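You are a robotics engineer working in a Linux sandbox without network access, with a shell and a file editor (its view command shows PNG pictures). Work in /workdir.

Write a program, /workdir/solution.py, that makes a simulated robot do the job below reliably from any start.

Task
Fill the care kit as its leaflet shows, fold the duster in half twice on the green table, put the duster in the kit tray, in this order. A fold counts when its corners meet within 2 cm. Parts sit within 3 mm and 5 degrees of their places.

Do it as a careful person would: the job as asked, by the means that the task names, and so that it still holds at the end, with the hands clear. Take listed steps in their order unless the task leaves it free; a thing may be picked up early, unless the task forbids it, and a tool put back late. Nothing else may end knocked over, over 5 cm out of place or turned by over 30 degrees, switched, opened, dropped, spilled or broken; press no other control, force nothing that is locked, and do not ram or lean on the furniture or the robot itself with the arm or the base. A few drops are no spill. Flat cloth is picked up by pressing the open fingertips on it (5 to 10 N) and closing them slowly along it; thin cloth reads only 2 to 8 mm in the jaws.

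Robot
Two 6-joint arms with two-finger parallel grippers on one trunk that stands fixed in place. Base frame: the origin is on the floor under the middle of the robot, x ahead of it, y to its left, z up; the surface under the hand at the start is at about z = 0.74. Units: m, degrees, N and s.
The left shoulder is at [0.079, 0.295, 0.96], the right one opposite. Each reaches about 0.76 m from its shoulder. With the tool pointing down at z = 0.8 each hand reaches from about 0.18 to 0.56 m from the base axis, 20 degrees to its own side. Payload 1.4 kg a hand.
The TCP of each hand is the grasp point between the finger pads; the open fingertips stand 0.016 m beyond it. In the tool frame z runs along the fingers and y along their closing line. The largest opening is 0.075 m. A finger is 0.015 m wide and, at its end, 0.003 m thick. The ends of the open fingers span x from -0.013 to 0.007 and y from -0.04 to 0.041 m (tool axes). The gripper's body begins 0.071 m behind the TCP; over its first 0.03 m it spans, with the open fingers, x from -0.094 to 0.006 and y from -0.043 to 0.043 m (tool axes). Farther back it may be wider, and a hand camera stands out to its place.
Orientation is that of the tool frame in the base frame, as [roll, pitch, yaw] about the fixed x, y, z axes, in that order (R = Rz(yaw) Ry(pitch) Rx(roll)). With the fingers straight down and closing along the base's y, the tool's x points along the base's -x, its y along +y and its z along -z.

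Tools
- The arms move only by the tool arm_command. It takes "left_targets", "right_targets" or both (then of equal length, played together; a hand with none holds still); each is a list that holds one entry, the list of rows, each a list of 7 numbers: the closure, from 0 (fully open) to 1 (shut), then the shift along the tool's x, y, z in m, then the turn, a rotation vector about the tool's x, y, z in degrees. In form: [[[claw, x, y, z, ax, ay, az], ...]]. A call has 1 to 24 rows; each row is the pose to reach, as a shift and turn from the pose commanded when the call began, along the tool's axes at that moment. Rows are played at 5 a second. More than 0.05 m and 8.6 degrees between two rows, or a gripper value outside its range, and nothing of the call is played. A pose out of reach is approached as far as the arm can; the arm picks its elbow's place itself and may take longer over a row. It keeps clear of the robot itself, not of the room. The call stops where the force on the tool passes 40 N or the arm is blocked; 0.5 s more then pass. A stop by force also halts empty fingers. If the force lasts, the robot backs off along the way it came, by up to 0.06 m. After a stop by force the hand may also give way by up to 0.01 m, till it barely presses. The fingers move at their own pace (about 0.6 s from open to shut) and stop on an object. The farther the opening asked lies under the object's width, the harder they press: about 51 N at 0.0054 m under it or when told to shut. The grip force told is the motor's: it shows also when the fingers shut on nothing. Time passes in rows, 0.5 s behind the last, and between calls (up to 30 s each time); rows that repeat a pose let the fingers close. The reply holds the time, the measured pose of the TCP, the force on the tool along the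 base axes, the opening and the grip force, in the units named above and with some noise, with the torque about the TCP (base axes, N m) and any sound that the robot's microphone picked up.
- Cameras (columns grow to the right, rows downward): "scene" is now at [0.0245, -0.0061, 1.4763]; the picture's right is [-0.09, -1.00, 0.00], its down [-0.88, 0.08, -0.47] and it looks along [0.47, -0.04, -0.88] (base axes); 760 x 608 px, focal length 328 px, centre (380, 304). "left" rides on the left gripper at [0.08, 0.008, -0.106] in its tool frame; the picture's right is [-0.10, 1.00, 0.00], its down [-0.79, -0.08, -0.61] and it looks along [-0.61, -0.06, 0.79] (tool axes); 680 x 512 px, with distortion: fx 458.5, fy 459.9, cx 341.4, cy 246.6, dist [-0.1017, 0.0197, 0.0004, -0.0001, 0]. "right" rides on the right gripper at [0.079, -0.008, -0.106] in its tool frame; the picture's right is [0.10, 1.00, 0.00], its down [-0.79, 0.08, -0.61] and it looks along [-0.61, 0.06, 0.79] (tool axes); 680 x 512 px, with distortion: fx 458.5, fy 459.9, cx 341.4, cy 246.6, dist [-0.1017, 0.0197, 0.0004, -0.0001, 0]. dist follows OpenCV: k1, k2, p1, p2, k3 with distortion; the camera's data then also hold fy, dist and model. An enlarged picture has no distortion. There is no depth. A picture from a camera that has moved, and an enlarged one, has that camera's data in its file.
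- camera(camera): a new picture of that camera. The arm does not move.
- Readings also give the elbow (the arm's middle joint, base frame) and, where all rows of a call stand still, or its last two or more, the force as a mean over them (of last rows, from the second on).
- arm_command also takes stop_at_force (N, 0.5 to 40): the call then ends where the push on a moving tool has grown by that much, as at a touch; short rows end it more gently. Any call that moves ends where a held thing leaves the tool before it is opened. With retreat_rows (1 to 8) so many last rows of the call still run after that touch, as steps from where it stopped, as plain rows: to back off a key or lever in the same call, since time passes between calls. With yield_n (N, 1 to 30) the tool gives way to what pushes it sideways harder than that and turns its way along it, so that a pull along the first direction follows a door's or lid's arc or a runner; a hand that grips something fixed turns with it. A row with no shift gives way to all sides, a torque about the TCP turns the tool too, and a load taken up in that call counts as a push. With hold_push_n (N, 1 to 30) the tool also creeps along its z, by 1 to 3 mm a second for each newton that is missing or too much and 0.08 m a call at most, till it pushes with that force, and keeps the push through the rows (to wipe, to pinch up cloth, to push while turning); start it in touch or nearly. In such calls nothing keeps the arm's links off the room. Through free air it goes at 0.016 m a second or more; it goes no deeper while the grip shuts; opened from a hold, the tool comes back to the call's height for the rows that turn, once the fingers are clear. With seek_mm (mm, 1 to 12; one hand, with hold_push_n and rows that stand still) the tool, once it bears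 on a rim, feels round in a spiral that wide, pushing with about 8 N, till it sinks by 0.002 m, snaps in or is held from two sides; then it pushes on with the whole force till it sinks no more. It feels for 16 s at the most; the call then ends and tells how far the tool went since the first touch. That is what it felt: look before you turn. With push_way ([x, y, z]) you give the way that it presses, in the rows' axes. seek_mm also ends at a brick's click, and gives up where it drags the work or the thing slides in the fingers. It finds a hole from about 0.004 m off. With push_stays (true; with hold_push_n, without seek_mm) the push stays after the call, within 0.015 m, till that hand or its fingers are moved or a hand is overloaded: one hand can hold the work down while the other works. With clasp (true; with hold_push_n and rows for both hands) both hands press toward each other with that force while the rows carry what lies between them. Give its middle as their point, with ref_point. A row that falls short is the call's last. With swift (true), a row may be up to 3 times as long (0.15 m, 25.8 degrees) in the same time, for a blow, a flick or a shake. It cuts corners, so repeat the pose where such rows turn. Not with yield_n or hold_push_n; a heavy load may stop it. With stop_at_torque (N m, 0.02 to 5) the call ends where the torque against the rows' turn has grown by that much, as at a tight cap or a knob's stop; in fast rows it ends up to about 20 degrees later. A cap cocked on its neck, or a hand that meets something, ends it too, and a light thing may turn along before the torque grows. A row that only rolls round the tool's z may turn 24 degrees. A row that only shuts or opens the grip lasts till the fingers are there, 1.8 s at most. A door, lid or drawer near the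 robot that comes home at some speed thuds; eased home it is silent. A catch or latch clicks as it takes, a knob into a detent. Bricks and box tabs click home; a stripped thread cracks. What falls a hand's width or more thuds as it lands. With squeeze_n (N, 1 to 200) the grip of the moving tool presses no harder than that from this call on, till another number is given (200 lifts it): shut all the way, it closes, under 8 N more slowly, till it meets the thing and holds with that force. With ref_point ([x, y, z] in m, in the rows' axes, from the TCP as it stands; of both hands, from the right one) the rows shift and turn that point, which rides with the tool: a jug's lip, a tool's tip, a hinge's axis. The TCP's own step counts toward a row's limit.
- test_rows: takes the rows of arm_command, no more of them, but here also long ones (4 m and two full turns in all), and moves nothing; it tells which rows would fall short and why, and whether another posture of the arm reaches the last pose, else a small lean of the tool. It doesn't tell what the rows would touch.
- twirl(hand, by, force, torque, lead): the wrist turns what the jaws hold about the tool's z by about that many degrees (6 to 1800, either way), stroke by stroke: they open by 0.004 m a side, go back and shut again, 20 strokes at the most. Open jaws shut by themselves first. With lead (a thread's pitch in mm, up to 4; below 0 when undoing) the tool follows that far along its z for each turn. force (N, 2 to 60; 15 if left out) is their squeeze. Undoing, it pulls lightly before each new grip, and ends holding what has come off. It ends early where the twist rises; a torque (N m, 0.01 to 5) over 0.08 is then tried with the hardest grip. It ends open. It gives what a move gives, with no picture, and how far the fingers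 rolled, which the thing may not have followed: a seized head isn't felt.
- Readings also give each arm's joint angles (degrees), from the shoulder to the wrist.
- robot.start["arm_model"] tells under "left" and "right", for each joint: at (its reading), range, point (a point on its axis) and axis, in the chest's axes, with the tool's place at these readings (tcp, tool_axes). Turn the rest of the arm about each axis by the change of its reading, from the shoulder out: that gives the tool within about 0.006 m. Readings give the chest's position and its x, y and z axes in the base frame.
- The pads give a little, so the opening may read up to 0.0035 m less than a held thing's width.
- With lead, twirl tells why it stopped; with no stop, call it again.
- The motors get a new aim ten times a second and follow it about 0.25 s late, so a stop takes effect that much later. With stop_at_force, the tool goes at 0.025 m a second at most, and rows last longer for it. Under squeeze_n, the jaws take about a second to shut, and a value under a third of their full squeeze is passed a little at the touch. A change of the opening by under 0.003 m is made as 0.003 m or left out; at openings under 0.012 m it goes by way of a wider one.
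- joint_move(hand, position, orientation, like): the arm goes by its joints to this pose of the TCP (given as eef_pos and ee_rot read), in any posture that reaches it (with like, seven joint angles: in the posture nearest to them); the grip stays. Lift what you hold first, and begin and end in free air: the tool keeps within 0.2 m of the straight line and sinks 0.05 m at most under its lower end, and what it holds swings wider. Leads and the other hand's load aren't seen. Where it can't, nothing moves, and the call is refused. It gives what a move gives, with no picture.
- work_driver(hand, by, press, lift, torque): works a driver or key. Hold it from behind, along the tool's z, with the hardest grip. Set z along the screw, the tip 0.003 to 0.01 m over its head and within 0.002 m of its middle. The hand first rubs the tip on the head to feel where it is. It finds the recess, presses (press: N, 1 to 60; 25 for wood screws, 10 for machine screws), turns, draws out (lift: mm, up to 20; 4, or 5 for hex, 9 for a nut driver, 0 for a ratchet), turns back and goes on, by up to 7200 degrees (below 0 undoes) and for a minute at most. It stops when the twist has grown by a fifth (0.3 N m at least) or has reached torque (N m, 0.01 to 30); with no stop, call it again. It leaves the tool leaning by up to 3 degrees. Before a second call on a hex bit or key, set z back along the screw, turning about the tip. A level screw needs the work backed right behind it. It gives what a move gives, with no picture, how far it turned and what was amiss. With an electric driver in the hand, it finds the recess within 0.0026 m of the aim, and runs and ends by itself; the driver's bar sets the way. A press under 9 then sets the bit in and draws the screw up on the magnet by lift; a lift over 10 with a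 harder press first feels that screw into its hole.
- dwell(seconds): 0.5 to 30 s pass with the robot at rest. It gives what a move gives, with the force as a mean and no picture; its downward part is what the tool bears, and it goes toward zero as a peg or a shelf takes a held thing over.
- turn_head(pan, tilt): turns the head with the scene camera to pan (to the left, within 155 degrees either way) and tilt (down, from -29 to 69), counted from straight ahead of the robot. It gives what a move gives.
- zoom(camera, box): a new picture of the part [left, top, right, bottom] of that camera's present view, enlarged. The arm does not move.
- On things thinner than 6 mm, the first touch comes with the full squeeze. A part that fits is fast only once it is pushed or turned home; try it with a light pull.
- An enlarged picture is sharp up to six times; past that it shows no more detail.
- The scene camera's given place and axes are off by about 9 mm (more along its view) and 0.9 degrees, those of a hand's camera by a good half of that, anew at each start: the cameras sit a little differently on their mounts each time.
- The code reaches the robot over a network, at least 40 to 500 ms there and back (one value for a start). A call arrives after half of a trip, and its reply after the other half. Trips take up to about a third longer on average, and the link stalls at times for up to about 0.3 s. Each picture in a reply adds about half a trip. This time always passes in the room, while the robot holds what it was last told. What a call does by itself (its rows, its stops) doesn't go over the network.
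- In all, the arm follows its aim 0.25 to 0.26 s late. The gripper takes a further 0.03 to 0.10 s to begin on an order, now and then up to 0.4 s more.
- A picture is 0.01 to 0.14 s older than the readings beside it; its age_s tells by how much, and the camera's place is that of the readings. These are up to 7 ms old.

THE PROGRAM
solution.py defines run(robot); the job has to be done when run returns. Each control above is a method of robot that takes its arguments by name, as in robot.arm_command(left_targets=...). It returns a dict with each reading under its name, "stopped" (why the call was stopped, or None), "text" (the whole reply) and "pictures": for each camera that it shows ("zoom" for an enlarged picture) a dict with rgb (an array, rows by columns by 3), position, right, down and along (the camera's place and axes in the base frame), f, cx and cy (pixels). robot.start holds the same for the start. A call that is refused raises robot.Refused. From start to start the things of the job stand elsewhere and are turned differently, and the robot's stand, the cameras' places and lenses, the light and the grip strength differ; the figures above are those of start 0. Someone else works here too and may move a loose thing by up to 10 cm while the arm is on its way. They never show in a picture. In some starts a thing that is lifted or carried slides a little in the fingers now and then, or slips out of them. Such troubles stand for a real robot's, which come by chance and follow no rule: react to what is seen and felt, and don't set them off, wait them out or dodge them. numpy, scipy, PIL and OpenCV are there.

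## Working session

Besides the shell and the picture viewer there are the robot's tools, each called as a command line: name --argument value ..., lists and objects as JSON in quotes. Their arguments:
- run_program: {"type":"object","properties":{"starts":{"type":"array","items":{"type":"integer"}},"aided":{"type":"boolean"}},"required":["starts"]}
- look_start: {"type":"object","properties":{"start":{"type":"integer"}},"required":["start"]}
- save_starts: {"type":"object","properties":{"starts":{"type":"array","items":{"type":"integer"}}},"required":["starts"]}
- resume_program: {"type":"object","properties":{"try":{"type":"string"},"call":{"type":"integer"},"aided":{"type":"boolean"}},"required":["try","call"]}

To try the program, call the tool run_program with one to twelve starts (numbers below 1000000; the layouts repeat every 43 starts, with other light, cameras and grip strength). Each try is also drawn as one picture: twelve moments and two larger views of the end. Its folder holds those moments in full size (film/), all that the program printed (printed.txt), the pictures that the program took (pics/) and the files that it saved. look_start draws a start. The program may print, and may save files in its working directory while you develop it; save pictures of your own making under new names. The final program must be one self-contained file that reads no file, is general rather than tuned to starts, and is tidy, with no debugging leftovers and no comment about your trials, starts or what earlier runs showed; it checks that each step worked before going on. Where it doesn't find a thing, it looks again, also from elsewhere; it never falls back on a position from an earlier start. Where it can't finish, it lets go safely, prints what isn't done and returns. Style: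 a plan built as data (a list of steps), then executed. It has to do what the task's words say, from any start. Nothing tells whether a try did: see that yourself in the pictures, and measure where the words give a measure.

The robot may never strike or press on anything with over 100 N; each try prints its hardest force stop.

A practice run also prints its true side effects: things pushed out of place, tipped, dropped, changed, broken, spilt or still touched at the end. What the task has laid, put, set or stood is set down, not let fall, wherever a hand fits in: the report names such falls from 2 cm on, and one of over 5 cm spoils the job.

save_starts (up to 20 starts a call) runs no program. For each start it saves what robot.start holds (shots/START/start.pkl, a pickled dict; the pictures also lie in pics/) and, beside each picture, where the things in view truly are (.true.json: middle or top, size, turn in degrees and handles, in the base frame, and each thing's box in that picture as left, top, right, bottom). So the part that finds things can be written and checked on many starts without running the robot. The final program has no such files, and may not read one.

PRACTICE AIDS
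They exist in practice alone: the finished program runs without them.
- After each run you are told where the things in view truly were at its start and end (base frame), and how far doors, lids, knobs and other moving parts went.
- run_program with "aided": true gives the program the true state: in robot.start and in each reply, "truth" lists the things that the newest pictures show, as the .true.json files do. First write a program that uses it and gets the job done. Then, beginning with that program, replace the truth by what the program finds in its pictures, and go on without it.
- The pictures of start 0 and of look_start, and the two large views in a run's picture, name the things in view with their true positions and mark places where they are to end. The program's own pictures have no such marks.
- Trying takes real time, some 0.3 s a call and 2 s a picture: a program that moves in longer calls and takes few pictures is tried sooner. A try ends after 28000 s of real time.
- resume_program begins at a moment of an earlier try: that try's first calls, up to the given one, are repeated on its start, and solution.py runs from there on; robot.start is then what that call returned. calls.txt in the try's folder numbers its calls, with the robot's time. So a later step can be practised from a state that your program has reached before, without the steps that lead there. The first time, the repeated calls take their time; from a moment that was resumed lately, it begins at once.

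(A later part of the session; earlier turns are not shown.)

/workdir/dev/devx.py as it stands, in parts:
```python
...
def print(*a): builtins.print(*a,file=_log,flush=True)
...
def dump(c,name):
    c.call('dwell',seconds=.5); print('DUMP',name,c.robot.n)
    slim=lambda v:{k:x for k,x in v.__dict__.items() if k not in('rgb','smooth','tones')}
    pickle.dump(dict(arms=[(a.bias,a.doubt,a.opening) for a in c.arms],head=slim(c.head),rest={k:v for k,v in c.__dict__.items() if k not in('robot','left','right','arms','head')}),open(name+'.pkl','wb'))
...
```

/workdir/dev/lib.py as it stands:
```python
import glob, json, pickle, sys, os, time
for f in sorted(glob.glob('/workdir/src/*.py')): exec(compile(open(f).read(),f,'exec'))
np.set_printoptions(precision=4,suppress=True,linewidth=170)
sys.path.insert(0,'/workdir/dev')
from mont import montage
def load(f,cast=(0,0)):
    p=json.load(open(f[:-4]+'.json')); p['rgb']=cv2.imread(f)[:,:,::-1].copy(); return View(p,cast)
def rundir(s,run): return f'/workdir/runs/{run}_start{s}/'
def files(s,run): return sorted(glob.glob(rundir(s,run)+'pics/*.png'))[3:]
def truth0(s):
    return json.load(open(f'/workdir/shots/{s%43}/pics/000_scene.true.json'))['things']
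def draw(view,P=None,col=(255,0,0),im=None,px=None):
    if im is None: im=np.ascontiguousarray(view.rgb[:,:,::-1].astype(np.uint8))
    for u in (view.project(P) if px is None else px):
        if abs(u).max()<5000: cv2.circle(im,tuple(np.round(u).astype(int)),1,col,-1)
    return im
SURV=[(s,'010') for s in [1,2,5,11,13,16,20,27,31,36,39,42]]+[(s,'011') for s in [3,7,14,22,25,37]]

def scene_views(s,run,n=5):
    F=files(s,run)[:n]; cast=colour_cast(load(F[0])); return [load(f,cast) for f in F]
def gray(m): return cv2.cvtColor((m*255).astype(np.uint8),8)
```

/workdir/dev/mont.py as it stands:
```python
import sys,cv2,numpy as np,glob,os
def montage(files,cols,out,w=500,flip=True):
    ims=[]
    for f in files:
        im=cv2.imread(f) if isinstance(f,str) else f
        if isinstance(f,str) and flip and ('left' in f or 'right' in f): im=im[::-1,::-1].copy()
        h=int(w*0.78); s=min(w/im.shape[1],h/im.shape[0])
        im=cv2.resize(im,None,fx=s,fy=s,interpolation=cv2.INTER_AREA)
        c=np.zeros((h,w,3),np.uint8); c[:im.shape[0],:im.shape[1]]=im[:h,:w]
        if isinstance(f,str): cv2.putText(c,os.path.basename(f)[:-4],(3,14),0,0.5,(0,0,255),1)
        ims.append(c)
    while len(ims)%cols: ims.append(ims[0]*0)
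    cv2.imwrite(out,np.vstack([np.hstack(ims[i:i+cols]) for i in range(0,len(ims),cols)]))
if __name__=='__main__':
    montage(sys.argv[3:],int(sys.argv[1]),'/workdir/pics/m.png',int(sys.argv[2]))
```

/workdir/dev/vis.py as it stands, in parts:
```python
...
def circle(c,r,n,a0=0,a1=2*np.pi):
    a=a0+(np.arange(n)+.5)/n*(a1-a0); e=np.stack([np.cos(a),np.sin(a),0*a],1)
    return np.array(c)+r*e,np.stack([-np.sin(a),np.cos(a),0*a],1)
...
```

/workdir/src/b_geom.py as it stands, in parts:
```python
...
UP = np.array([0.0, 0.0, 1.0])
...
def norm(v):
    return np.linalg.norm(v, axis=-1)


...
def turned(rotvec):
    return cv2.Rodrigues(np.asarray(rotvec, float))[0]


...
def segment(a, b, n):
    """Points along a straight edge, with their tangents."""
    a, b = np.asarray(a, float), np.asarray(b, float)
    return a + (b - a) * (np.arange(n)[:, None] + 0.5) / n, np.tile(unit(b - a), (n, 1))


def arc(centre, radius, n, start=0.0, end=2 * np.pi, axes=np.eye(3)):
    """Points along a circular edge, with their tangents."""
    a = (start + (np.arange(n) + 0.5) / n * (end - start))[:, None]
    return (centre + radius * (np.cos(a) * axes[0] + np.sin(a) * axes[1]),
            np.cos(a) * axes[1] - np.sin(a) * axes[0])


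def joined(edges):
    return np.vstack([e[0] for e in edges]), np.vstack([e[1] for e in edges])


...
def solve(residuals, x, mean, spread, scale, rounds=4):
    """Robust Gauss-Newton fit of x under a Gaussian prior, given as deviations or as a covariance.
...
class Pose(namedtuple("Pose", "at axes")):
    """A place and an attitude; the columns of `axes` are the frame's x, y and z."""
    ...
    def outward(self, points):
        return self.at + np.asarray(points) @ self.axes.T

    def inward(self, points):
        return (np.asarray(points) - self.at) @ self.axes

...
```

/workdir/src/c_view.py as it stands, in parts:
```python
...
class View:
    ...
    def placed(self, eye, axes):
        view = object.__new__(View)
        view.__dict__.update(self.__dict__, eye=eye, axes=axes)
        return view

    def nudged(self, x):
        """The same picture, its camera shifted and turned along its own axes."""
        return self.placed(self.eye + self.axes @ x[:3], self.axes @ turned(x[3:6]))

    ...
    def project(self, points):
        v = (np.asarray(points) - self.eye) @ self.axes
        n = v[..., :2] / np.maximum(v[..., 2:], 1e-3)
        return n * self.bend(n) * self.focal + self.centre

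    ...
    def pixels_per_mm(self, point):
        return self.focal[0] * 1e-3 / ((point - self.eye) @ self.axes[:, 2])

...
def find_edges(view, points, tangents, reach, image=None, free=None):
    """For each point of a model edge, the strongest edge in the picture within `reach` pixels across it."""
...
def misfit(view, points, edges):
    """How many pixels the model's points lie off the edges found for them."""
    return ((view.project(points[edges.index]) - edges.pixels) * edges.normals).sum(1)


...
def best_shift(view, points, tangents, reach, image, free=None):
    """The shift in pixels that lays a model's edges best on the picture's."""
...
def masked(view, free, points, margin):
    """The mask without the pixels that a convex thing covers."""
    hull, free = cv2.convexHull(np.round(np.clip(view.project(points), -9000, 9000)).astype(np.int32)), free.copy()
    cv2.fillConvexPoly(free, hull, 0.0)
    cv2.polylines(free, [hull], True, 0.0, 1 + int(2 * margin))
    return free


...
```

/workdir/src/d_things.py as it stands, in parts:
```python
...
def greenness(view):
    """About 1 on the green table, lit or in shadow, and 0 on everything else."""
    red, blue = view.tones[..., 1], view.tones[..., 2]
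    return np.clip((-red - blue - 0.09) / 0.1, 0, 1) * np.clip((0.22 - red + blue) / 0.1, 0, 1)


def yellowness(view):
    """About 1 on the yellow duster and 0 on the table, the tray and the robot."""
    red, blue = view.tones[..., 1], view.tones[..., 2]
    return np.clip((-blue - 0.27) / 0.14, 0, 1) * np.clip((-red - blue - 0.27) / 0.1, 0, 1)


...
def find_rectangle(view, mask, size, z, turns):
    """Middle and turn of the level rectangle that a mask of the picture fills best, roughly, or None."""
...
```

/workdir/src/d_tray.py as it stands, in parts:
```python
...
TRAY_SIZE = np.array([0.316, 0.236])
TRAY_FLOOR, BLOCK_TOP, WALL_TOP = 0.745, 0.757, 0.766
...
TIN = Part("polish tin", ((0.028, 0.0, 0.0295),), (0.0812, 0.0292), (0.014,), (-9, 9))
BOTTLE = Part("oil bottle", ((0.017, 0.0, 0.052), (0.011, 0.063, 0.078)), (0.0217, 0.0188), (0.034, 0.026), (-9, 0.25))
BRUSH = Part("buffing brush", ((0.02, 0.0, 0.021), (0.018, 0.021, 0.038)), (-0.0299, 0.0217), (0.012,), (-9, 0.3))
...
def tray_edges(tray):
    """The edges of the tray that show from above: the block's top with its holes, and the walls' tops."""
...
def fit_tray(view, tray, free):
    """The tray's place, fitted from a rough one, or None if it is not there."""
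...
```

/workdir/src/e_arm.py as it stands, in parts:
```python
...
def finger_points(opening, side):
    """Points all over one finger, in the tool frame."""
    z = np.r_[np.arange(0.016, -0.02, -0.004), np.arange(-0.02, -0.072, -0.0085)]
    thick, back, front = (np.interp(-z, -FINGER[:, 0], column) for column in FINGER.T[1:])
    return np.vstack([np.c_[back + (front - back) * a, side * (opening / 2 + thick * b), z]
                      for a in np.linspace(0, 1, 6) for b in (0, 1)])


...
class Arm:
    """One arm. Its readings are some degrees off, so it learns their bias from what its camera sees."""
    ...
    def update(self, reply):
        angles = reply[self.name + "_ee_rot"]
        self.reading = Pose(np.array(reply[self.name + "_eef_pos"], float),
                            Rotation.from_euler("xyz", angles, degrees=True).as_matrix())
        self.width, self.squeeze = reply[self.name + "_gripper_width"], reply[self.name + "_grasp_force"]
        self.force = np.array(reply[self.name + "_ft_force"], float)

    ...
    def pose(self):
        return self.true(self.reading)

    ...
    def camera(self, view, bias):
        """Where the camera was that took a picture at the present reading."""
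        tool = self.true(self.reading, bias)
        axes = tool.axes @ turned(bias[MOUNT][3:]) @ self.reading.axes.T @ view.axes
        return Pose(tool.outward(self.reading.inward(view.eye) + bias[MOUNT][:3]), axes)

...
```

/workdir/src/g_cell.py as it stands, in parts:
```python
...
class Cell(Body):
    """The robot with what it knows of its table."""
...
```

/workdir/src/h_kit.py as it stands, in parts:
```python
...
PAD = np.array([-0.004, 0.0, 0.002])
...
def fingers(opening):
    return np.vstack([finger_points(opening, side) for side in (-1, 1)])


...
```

View /workdir/pics/m.png

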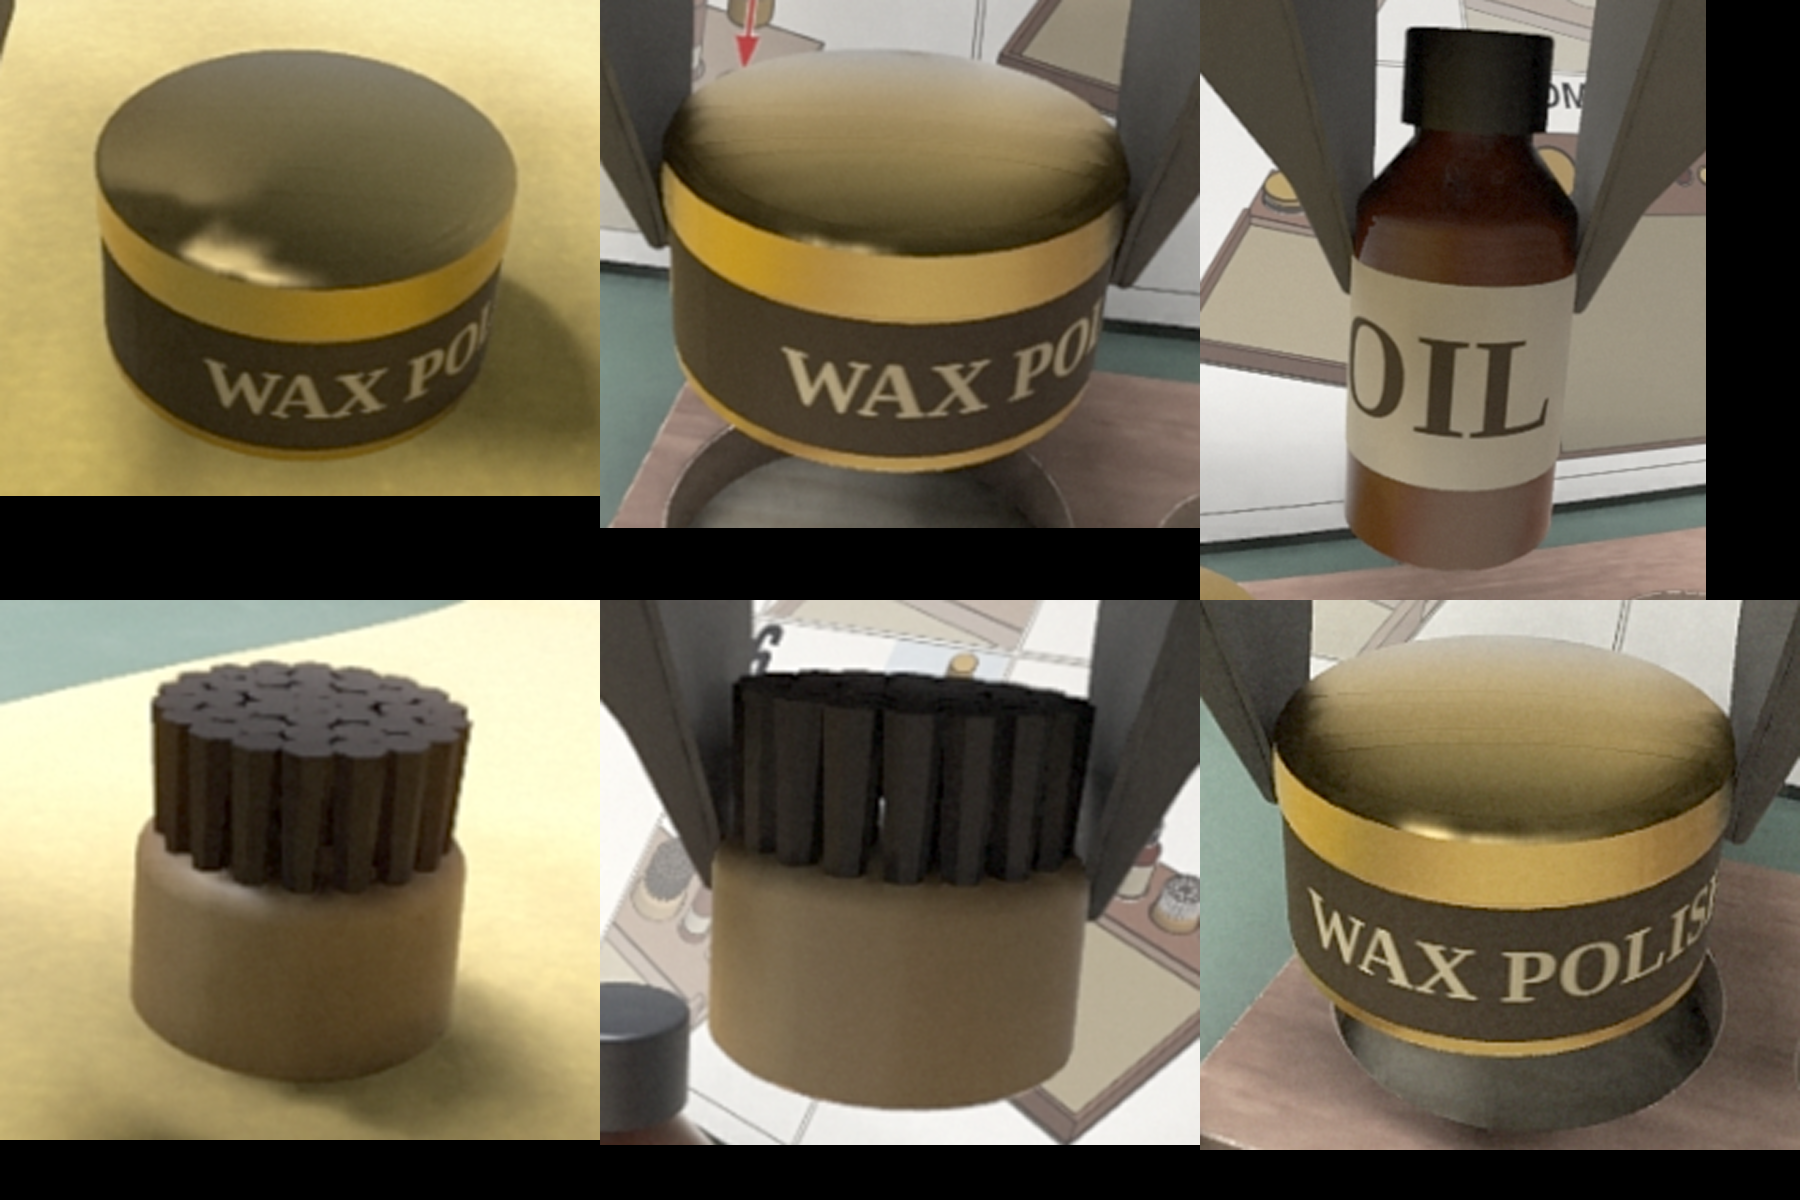

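```bash
cd /workdir; cat > dev/rep.py <<'E'
exec(open('/workdir/dev/lib.py').read())
import ast
def mm(v): return (np.asarray(v)*1e3).round(1).tolist()
def entries(s,run):
    d=rundir(s,run); F=files(s,run); last=None
    for blk in re.split(r'^#\d+ ',open(d+'replies.txt').read(),flags=re.M)[1:]:
        name=blk.split()[0]
        if name in('camera','zoom'):
            if not F: return
            yield re.search(r"'camera': '(\w+)'",blk)[1],F.pop(0),last
        else:
            last={k:ast.literal_eval(v) for k,v in re.findall(r'^((?:left|right)_(?:eef_pos|ee_rot|ft_force|gripper_width|grasp_force)): (.*)$',blk,flags=re.M)}
def offline_cell(s,last):
    S=pickle.load(open(f'/workdir/dev/cal/{s}.pkl','rb')); c=Cell(type('R',(),dict(start=last))); c.__dict__.update(S['rest']); c.head=object.__new__(View); c.head.__dict__.update(S['head'])
    for a,(b,d,o) in zip(c.arms,S['arms']): a.bias,a.doubt,a.opening=b,d,o
    return c
E
cat > dev/t43.py <<'E'
exec(open('/workdir/dev/rep.py').read())
_p=print; print=lambda *a:None
D=[]
for s in (0,8,30,11,14,33):
    c=None
    for cam,f,last in entries(s,'060'):
        if c is None: c=offline_cell(s,last)
        if cam=='scene':
            if c.tray is None:
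                v=load(f,c.casts['scene']).nudged(c.mount); 
                if 'rough' not in c.__dict__: c.rough=find_rectangle(v,(1-greenness(v))*(1-yellowness(v)),TRAY_SIZE,BLOCK_TOP,44)
                else: c.tray=fit_tray(v,c.rough,None)
            continue
        a=getattr(c,cam); a.update(last); v=load(f); v=v.placed(*a.camera(v,a.bias))
        D.append(dict(s=s,f=f,eye=v.eye,axes=v.axes,tool=a.pose,width=a.width,tray=c.tray,cam=cam))
pickle.dump([{k:(tuple(v) if k=='tool' else v) for k,v in d.items()} for d in D],open('/workdir/dev/d060.pkl','wb'))
for d in D:
    if d['width']<.07 or d['tool'].at[1]<-.1: _p(d['s'],d['f'][-13:],d['tool'].at.round(3),d['width'],round(np.degrees(np.arccos(-d['tool'].axes[2,2]))))
E
python3 dev/t43.py
```

```text
0 /076_left.png [0.375 0.006 0.789] 0.055 9
8 /024_left.png [ 0.377 -0.001  0.789] 0.0549 6
30 /045_left.png [0.379 0.001 0.861] 0.0551 9
30 069_right.png [ 0.539 -0.155  0.815] 0.0553 12
30 074_right.png [ 0.537 -0.156  0.807] 0.0553 6
30 155_right.png [ 0.248 -0.171  0.971] 0.0632 0
11 027_right.png [ 0.593 -0.319  0.816] 0.0552 19
11 032_right.png [ 0.592 -0.318  0.789] 0.0552 18
11 /116_left.png [0.388 0.002 0.81 ] 0.033 10
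11 137_right.png [ 0.598 -0.372  0.846] 0.0328 18
11 143_right.png [ 0.598 -0.379  0.817] 0.0328 16
11 233_right.png [ 0.311 -0.341  0.97 ] 0.0488 0
14 /076_left.png [ 0.409 -0.006  0.786] 0.0548 9
14 097_right.png [ 0.618 -0.163  0.819] 0.055 27
14 /126_left.png [ 0.408 -0.005  0.806] 0.0329 36
14 149_right.png [ 0.616 -0.224  0.843] 0.0329 27
33 /023_left.png [ 0.424 -0.003  0.788] 0.0551 9
33 064_right.png [ 0.63  -0.262  0.816] 0.0547 27
33 069_right.png [ 0.624 -0.262  0.787] 0.0547 22
33 /103_left.png [ 0.422 -0.002  0.853] 0.033 9
33 124_right.png [ 0.632 -0.316  0.846] 0.0326 42
33 130_right.png [ 0.631 -0.32   0.812] 0.0326 40
33 /162_left.png [ 0.423 -0.004  0.786] 0.0377 9
33 182_right.png [ 0.632 -0.377  0.869] 0.0377 42
33 /198_left.png [0.35  0.225 0.971] 0.0639 0
33 /202_left.png [0.431 0.239 0.973] 0.0639 0
33 /205_left.png [0.313 0.007 0.974] 0.0639 0
33 209_right.png [ 0.353 -0.279  0.971] 0.0459 0
```

```bash
cd /workdir; cat > dev/t44.py <<'E'
exec(open('/workdir/dev/rep.py').read())
D=pickle.load(open('/workdir/dev/d060.pkl','rb')); ims=[]
def get(s,n):
    d=[d for d in D if d['s']==s and n in d['f']][0]; return d,load(d['f']).placed(d['eye'],d['axes'])
def big(v,P,k=2,box=None):
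    im=cv2.resize((255*(v.rgb[:,:,::-1]/255)**.75).astype(np.uint8),None,fx=k,fy=k,interpolation=cv2.INTER_CUBIC)
    for u in v.project(P):
        if abs(u).max()<5000: cv2.circle(im,tuple(np.round((u+.5)*k-.5).astype(int)),1,(0,0,255),-1)
    return im[::-1,::-1]
for s,n in ((14,'097_r'),(11,'027_r'),(33,'130_r'),(11,'137_r')):
    d,v=get(s,n); P,T=tray_edges(d['tray']); x=np.zeros(6)
    free=np.ones(v.size[::-1],np.float32); tool=Pose(*d['tool'])
    for sd in(-1,1): free=masked(v,free,tool.outward(finger_points(d['width'],sd)),8)
    for reach in (16,12,8,6,4,3):
        e=find_edges(v.nudged(x),P,T,reach,None,free); x=solve(lambda x:misfit(v.nudged(x),P,e),x,np.zeros(6),[.003]*3+[.006]*3,reach/4)[0]
    r=misfit(v.nudged(x),P,e); print(s,n,mm(x),len(r),(abs(r)<1.2).sum(),(abs(r)<2).sum()); ims.append(big(v.nudged(x),P)[480:,200:1300])
cv2.imwrite('/workdir/pics/m.png',np.vstack([np.hstack(ims[:2]),np.hstack(ims[2:])]))
E
python3 dev/t44.py
```

```text
14 097_r [-0.5, -4.6, 2.9, -4.6, -7.2, -8.3] 85 41 61
11 027_r [0.6, 0.2, -1.5, 1.3, 3.6, 4.0] 120 105 116
33 130_r [0.7, -1.0, -2.7, -1.1, 4.7, 4.9] 180 156 171
11 137_r [0.8, -1.6, -2.9, 3.6, 4.3, -0.1] 175 162 171
```

View /workdir/pics/m.png

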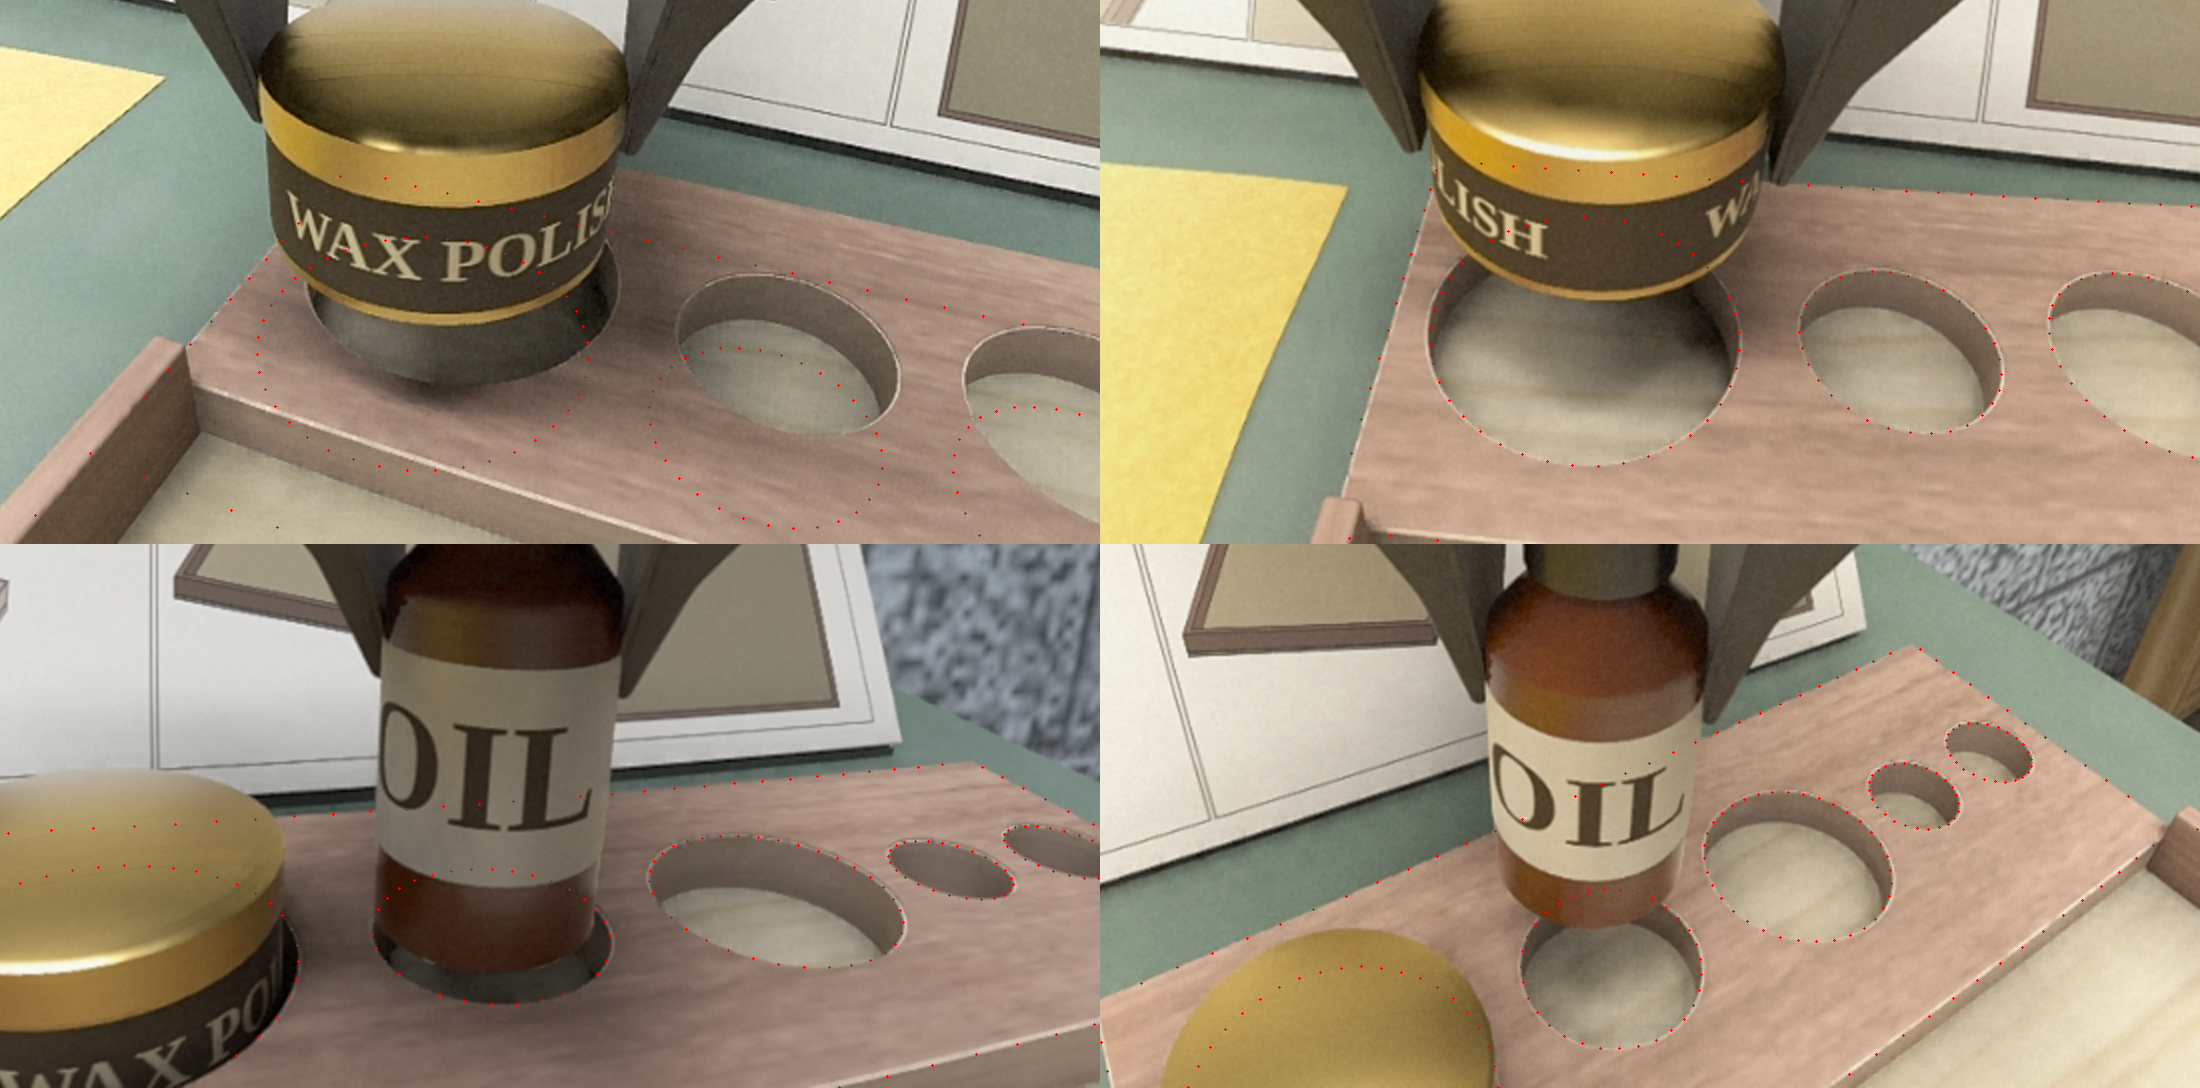

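```bash
cd /workdir; cat > dev/t45.py <<'E'
exec(open('/workdir/dev/rep.py').read())
D=pickle.load(open('/workdir/dev/d060.pkl','rb')); ims=[]
def get(s,n):
    d=[d for d in D if d['s']==s and n in d['f']][0]; return d,load(d['f']).placed(d['eye'],d['axes'])
for s,n in ((14,'097_r'),(14,'149_r'),(30,'069_r'),(33,'064_r')):
    d,v=get(s,n); P,T=tray_edges(d['tray']); print('tray',d['tray'])
    free=np.ones(v.size[::-1],np.float32); tool=Pose(*d['tool'])
    for sd in(-1,1): free=masked(v,free,tool.outward(finger_points(d['width'],sd)),8)
    sh=best_shift(v,P,T,80,v.smooth,free); x=np.r_[-sh/460*.15,0,0,0,0]
    for reach in (16,12,8,6,4,3,3):
        e=find_edges(v.nudged(x),P,T,reach,None,free); x=solve(lambda x:misfit(v.nudged(x),P,e),x,np.zeros(6),[.02]*3+[.03]*3,reach/4)[0]
    r=misfit(v.nudged(x),P,e); print(s,n,sh,'shift',mm(v.axes@x[:3]),'turn',np.degrees(v.axes@x[3:]).round(2),len(r),(abs(r)<1.2).sum())
E
python3 dev/t45.py; grep -B3 -A3 "FAILED" runs/060_start14/log.txt | cut -c1-120 | head -30; grep "learn right" runs/060_start14/log.txt;  grep -A12 "right_eef_pos: \[0.6" runs/060_start14/replies.txt | head -14
```

```text
tray [ 0.5086 -0.2433  0.0001]
14 097_r [-3.2 41.6] shift [-10.1, -1.2, -5.2] turn [-0.03  1.74  0.59] 123 108
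tray [ 0.5086 -0.2433  0.0001]
14 149_r [-9.6  6.4] shift [-4.9, 1.7, 0.2] turn [-0.1   0.36 -0.07] 128 107
tray [ 0.4268 -0.237   0.0071]
30 069_r [-3.2  0. ] shift [-0.9, -2.7, 1.6] turn [0.9  0.17 0.48] 116 99
tray [ 0.5189 -0.3403 -0.009 ]
33 064_r [0.  3.2] shift [-1.9, -1.8, 0.9] turn [0.69 0.01 0.41] 115 103
  confirm [0.0, -0.2, 0.0] ('err', [-0.3, -1.0, 1.0], 0)
  gripped [0.5, 0.7, 0.0] 55.0 21.8 None
  carried 30.0 55.0
   learn right FAILED False
Trying again: the kit tray is no longer where it was.
   find polish tin [622.9, -163.9] 0.72 0.6
   sits polish tin [0.2, -1.7, 0.0]
--
  confirm [-0.0, -0.0, 0.0] ('err', [1.3, 0.9, 0.0], 0)
  gripped [0.9, 0.7, -0.2] 32.9 21.7 None
  carried 35.0 32.9
   learn right FAILED False
Trying again: the kit tray is no longer where it was.
   find oil bottle [620.1, -221.5] 0.43 0.23
   sits oil bottle False
   learn right [0.4, 0.1, 0.0] [0.2, 0.1, 0.1]
   learn right [0.5, 0.2, 0.9] [0.1, 0.1, 0.4]
   learn right FAILED False
   learn right [-0.1, 0.0, 0.1] [-0.1, -0.1, 0.0]
   learn right [0.3, -0.3, 0.3] [0.9, -0.8, 0.4]
   learn right FAILED False
right_eef_pos: [0.6418, -0.1468, 0.8326]
right_ee_rot: [-179.7, 31.5, -164.9]
right_ft_force: [-7.6, -2.9, -1.6]
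right_moment: [-0.03, -0.06, 0.08]
right_gripper_width: 0.055
right_grasp_force: 22.0
right_joint angles: [14.8, 66.1, 0.0, 39.1, 43.3, 90.1, -0.2]
right_elbow: [0.313, -0.2329, 1.0669]
right joints allow a turn about the tool's z of: [120.0, -120.0]
chest position: [-0.0, -0.0002, 0.96]
chest axes: [[1.0, 0.0, 0.0], [0.0, 1.0, 0.0], [0.0, 0.0, 1.0]]
head pan, tilt: [0.0, 54.0]
#84 camera {'camera': 'right'}
--
```

```bash
cd /workdir; cat > dev/t46.py <<'E'
exec(open('/workdir/dev/rep.py').read())
for s in (14,11):
    for cam,f,last in entries(s,'060'):
        if cam=='right':
            a=Arm(cam,last); j=json.load(open(f[:-4]+'.json')); print(s,f[-13:],mm(a.reading.inward(j['position'])),j.get('age_s'),a.force)
E
python3 dev/t46.py; sed -n '/^#8[0-4] /p;' runs/060_start14/replies.txt; sed -n '/^#82 /,/^#84 /p' runs/060_start14/replies.txt | grep "^t:\|right_joint\|right_eef\|^[a-z ]*$\|row"
```

```text
14 085_right.png [80.1, -8.1, -106.6] 0.089 [-2.2 -0.8 -0.4]
14 088_right.png [79.7, -8.4, -106.8] 0.072 [-0.3 -0.1  1.6]
14 097_right.png [79.7, -8.7, -106.8] 0.082 [-7.6 -2.9 -1.6]
14 137_right.png [79.8, -8.4, -106.6] 0.087 [-2.3 -1.5 -0.1]
14 139_right.png [80.2, -8.2, -106.8] 0.07 [-0.7 -0.4  1.6]
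14 149_right.png [79.3, -8.6, -106.8] 0.088 [-7.4  0.6 -1.6]
11 013_right.png [80.2, -7.9, -106.7] 0.027 [-2.2 -3.9 -1.1]
11 015_right.png [80.8, -7.8, -105.7] 0.025 [-0.2  0.1  1.8]
11 027_right.png [79.8, -8.6, -106.5] 0.04 [-6.2 -0.3  0. ]
11 032_right.png [80.1, -8.8, -106.6] 0.044 [ 3.6 -0.1 -0.6]
11 125_right.png [80.5, -8.0, -106.3] 0.036 [-2.8 -2.5 -0.6]
11 128_right.png [80.4, -8.2, -106.4] 0.034 [-0.2  0.   1. ]
11 137_right.png [79.3, -8.5, -106.3] 0.054 [-4.1  0.6 -0.6]
11 143_right.png [79.5, -8.4, -106.3] 0.045 [-3.9  0.2 -2.1]
11 233_right.png [80.1, -8.6, -106.5] 0.037 [-2.6  0.3 -1.5]
#80 arm_command {'right_targets': 1}
#81 arm_command {'right_targets': 1, 'squeeze_n': 25}
#82 arm_command {'right_targets': 3}
#83 arm_command {'right_targets': 12}
#84 camera {'camera': 'right'}
t: 100.1
right_eef_pos: [0.4255, 0.0161, 0.8119]
right_joint angles: [40.9, 37.3, 0.0, 97.6, 13.8, 90.1, -0.2]
t: 103.2
right_eef_pos: [0.6418, -0.1468, 0.8326]
right_joint angles: [14.8, 66.1, 0.0, 39.1, 43.3, 90.1, -0.2]
```

```bash
cd /workdir; cat > dev/t47.py <<'E'
exec(open('/workdir/dev/rep.py').read())
D=pickle.load(open('/workdir/dev/d060.pkl','rb')); ims=[]
def big(v,P,k=3):
    im=cv2.resize((255*(v.rgb[:,:,::-1]/255)**.75).astype(np.uint8),None,fx=k,fy=k,interpolation=cv2.INTER_CUBIC); U=(v.project(P)+.5)*k-.5
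    for u in U: cv2.circle(im,tuple(np.round(u).astype(int)),2,(0,0,255),-1)
    m=U.mean(0).astype(int); im=cv2.copyMakeBorder(im,500,500,500,500,0); return im[m[1]+50:m[1]+950,m[0]+100:m[0]+900][::-1,::-1]
def shape(drums,rings,pose,eye):
    local=pose.inward(eye); toward=np.arctan2(local[1],local[0]); E=[]
    for r,lo,hi in drums:
        half=np.arccos(r/norm(local[:2]))
        for a in(toward-half,toward+half):
            sd=r*np.array([np.cos(a),np.sin(a),0]); E.append(segment(sd+UP*lo,sd+UP*hi,8))
    for r,z in rings: E.append(arc(UP*z,r,24,toward-1.2,toward+1.2))
    r,_,hi=drums[-1]; E.append(arc(UP*hi,r,40)); P,T=joined(E); return pose.outward(P),T@pose.axes.T
M={'tin':(lambda q:([(q[0],0,q[1]),(.028,q[1],q[2])],[(q[0],0),(q[0],q[3]),(.028,q[1])]),[.0273,.021,.029,.002],TIN,.014,[(14,'097'),(33,'064'),(11,'027'),(30,'069'),(0,'076'),(33,'023')]),
 'bottle':(lambda q:([(.017,0,q[0]),(q[1],q[2],.078)],[(.017,0),(.017,q[3]),(.017,q[4]),(q[1],q[2])]),[.05,.011,.064,.012,.04],BOTTLE,.034,[(11,'116'),(11,'137'),(14,'126'),(14,'149'),(33,'124'),(33,'103')]),
 'brush':(lambda q:([(.02,0,q[0]),(q[1],q[2],.038)],[(.02,0),(q[3],q[2])]),[.019,.019,.021,.018],BRUSH,.012,[(33,'162'),(33,'182')])}
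for name,(mk,q0,part,tips,L) in M.items():
  for s,n in L:
    d=[d for d in D if d['s']==s and '/'+n in d['f']][0]; v=load(d['f']).placed(d['eye'],d['axes']); tool=Pose(*d['tool'])
    foot=tool.outward(PAD); foot[2]=tool.outward(fingers(0))[:,2].min()-tips
    free=np.ones(v.size[::-1],np.float32)
    for sd in(-1,1): free=masked(v,free,tool.outward(finger_points(d['width'],sd)),1)
    model=lambda x:shape(*mk(x[5:]),Pose(foot+x[:3],turned([x[3],x[4],0])),v.eye)
    x0=np.r_[np.zeros(5),q0]; sh=best_shift(v,*model(x0),25,v.smooth,free); x=x0.copy(); x[:3]=v.axes[:,:2]@sh/v.pixels_per_mm(foot)/1000
    for reach in (8,6,4,3,3):
        e=find_edges(v,*model(x),reach,None,free); x=solve(lambda x:misfit(v,model(x)[0],e),x,x0,[.006]*3+[.03]*2+[.002]*len(q0),reach/4)[0]
    r=misfit(v,model(x)[0],e); print(name,s,n,mm(x[:3]),np.degrees(x[3:5]).round(1),mm(x[5:]),len(r),(abs(r)<1.2).sum())
    if (s,n) in L[:2]: ims.append(big(v,model(x)[0]))
montage(ims,3,'/workdir/pics/m.png',700)
E
python3 dev/t47.py
```

```text
tin 14 097 [0.8, 0.3, 1.8] [ 0.7 -0.3] [27.8, 18.4, 26.1, 0.0] 99 93
tin 33 064 [2.9, 1.2, 5.6] [ 0.4 -1.3] [27.5, 18.4, 26.2, 0.0] 104 101
tin 11 027 [6.4, -0.4, 4.1] [ 0.1 -1.8] [26.5, 21.9, 29.5, 0.0] 97 85
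tin 30 069 [-1.5, -0.5, 2.2] [ 0.1 -0.2] [27.3, 18.9, 26.9, 0.0] 102 94
tin 0 076 [-0.5, 1.2, 3.0] [-0.2 -0.3] [27.6, 18.5, 26.1, 0.1] 103 100
tin 33 023 [-0.2, 0.2, 3.9] [-0.1 -0.8] [27.6, 18.5, 26.0, 0.1] 105 99
bottle 11 116 [-1.6, 2.4, -2.4] [0.8 0.3] [50.0, 10.8, 64.4, 5.3, 37.8] 131 108
bottle 11 137 [1.2, -1.0, -4.3] [1.1 1.7] [50.0, 11.3, 63.4, 12.3, 42.3] 152 141
bottle 14 126 [1.3, -0.8, 0.8] [1.5 1.1] [50.0, 11.1, 63.7, 12.6, 39.7] 133 118
bottle 14 149 [0.4, 0.7, -1.5] [-0.2  1. ] [50.0, 11.1, 63.5, 12.6, 39.3] 144 134
bottle 33 124 [1.7, -0.4, -0.9] [-0.3 -1.3] [50.0, 10.9, 64.0, 13.3, 38.8] 137 129
bottle 33 103 [1.6, -1.8, 1.0] [ 0.4 -0.4] [50.0, 11.1, 63.8, 12.5, 42.9] 136 126
brush 33 162 [1.7, -2.3, -0.3] [-0.3 -0.5] [19.0, 18.7, 21.6, 17.6] 73 59
brush 33 182 [0.6, 1.5, -2.2] [-0.5 -0. ] [19.0, 18.3, 21.7, 17.7] 85 78
```

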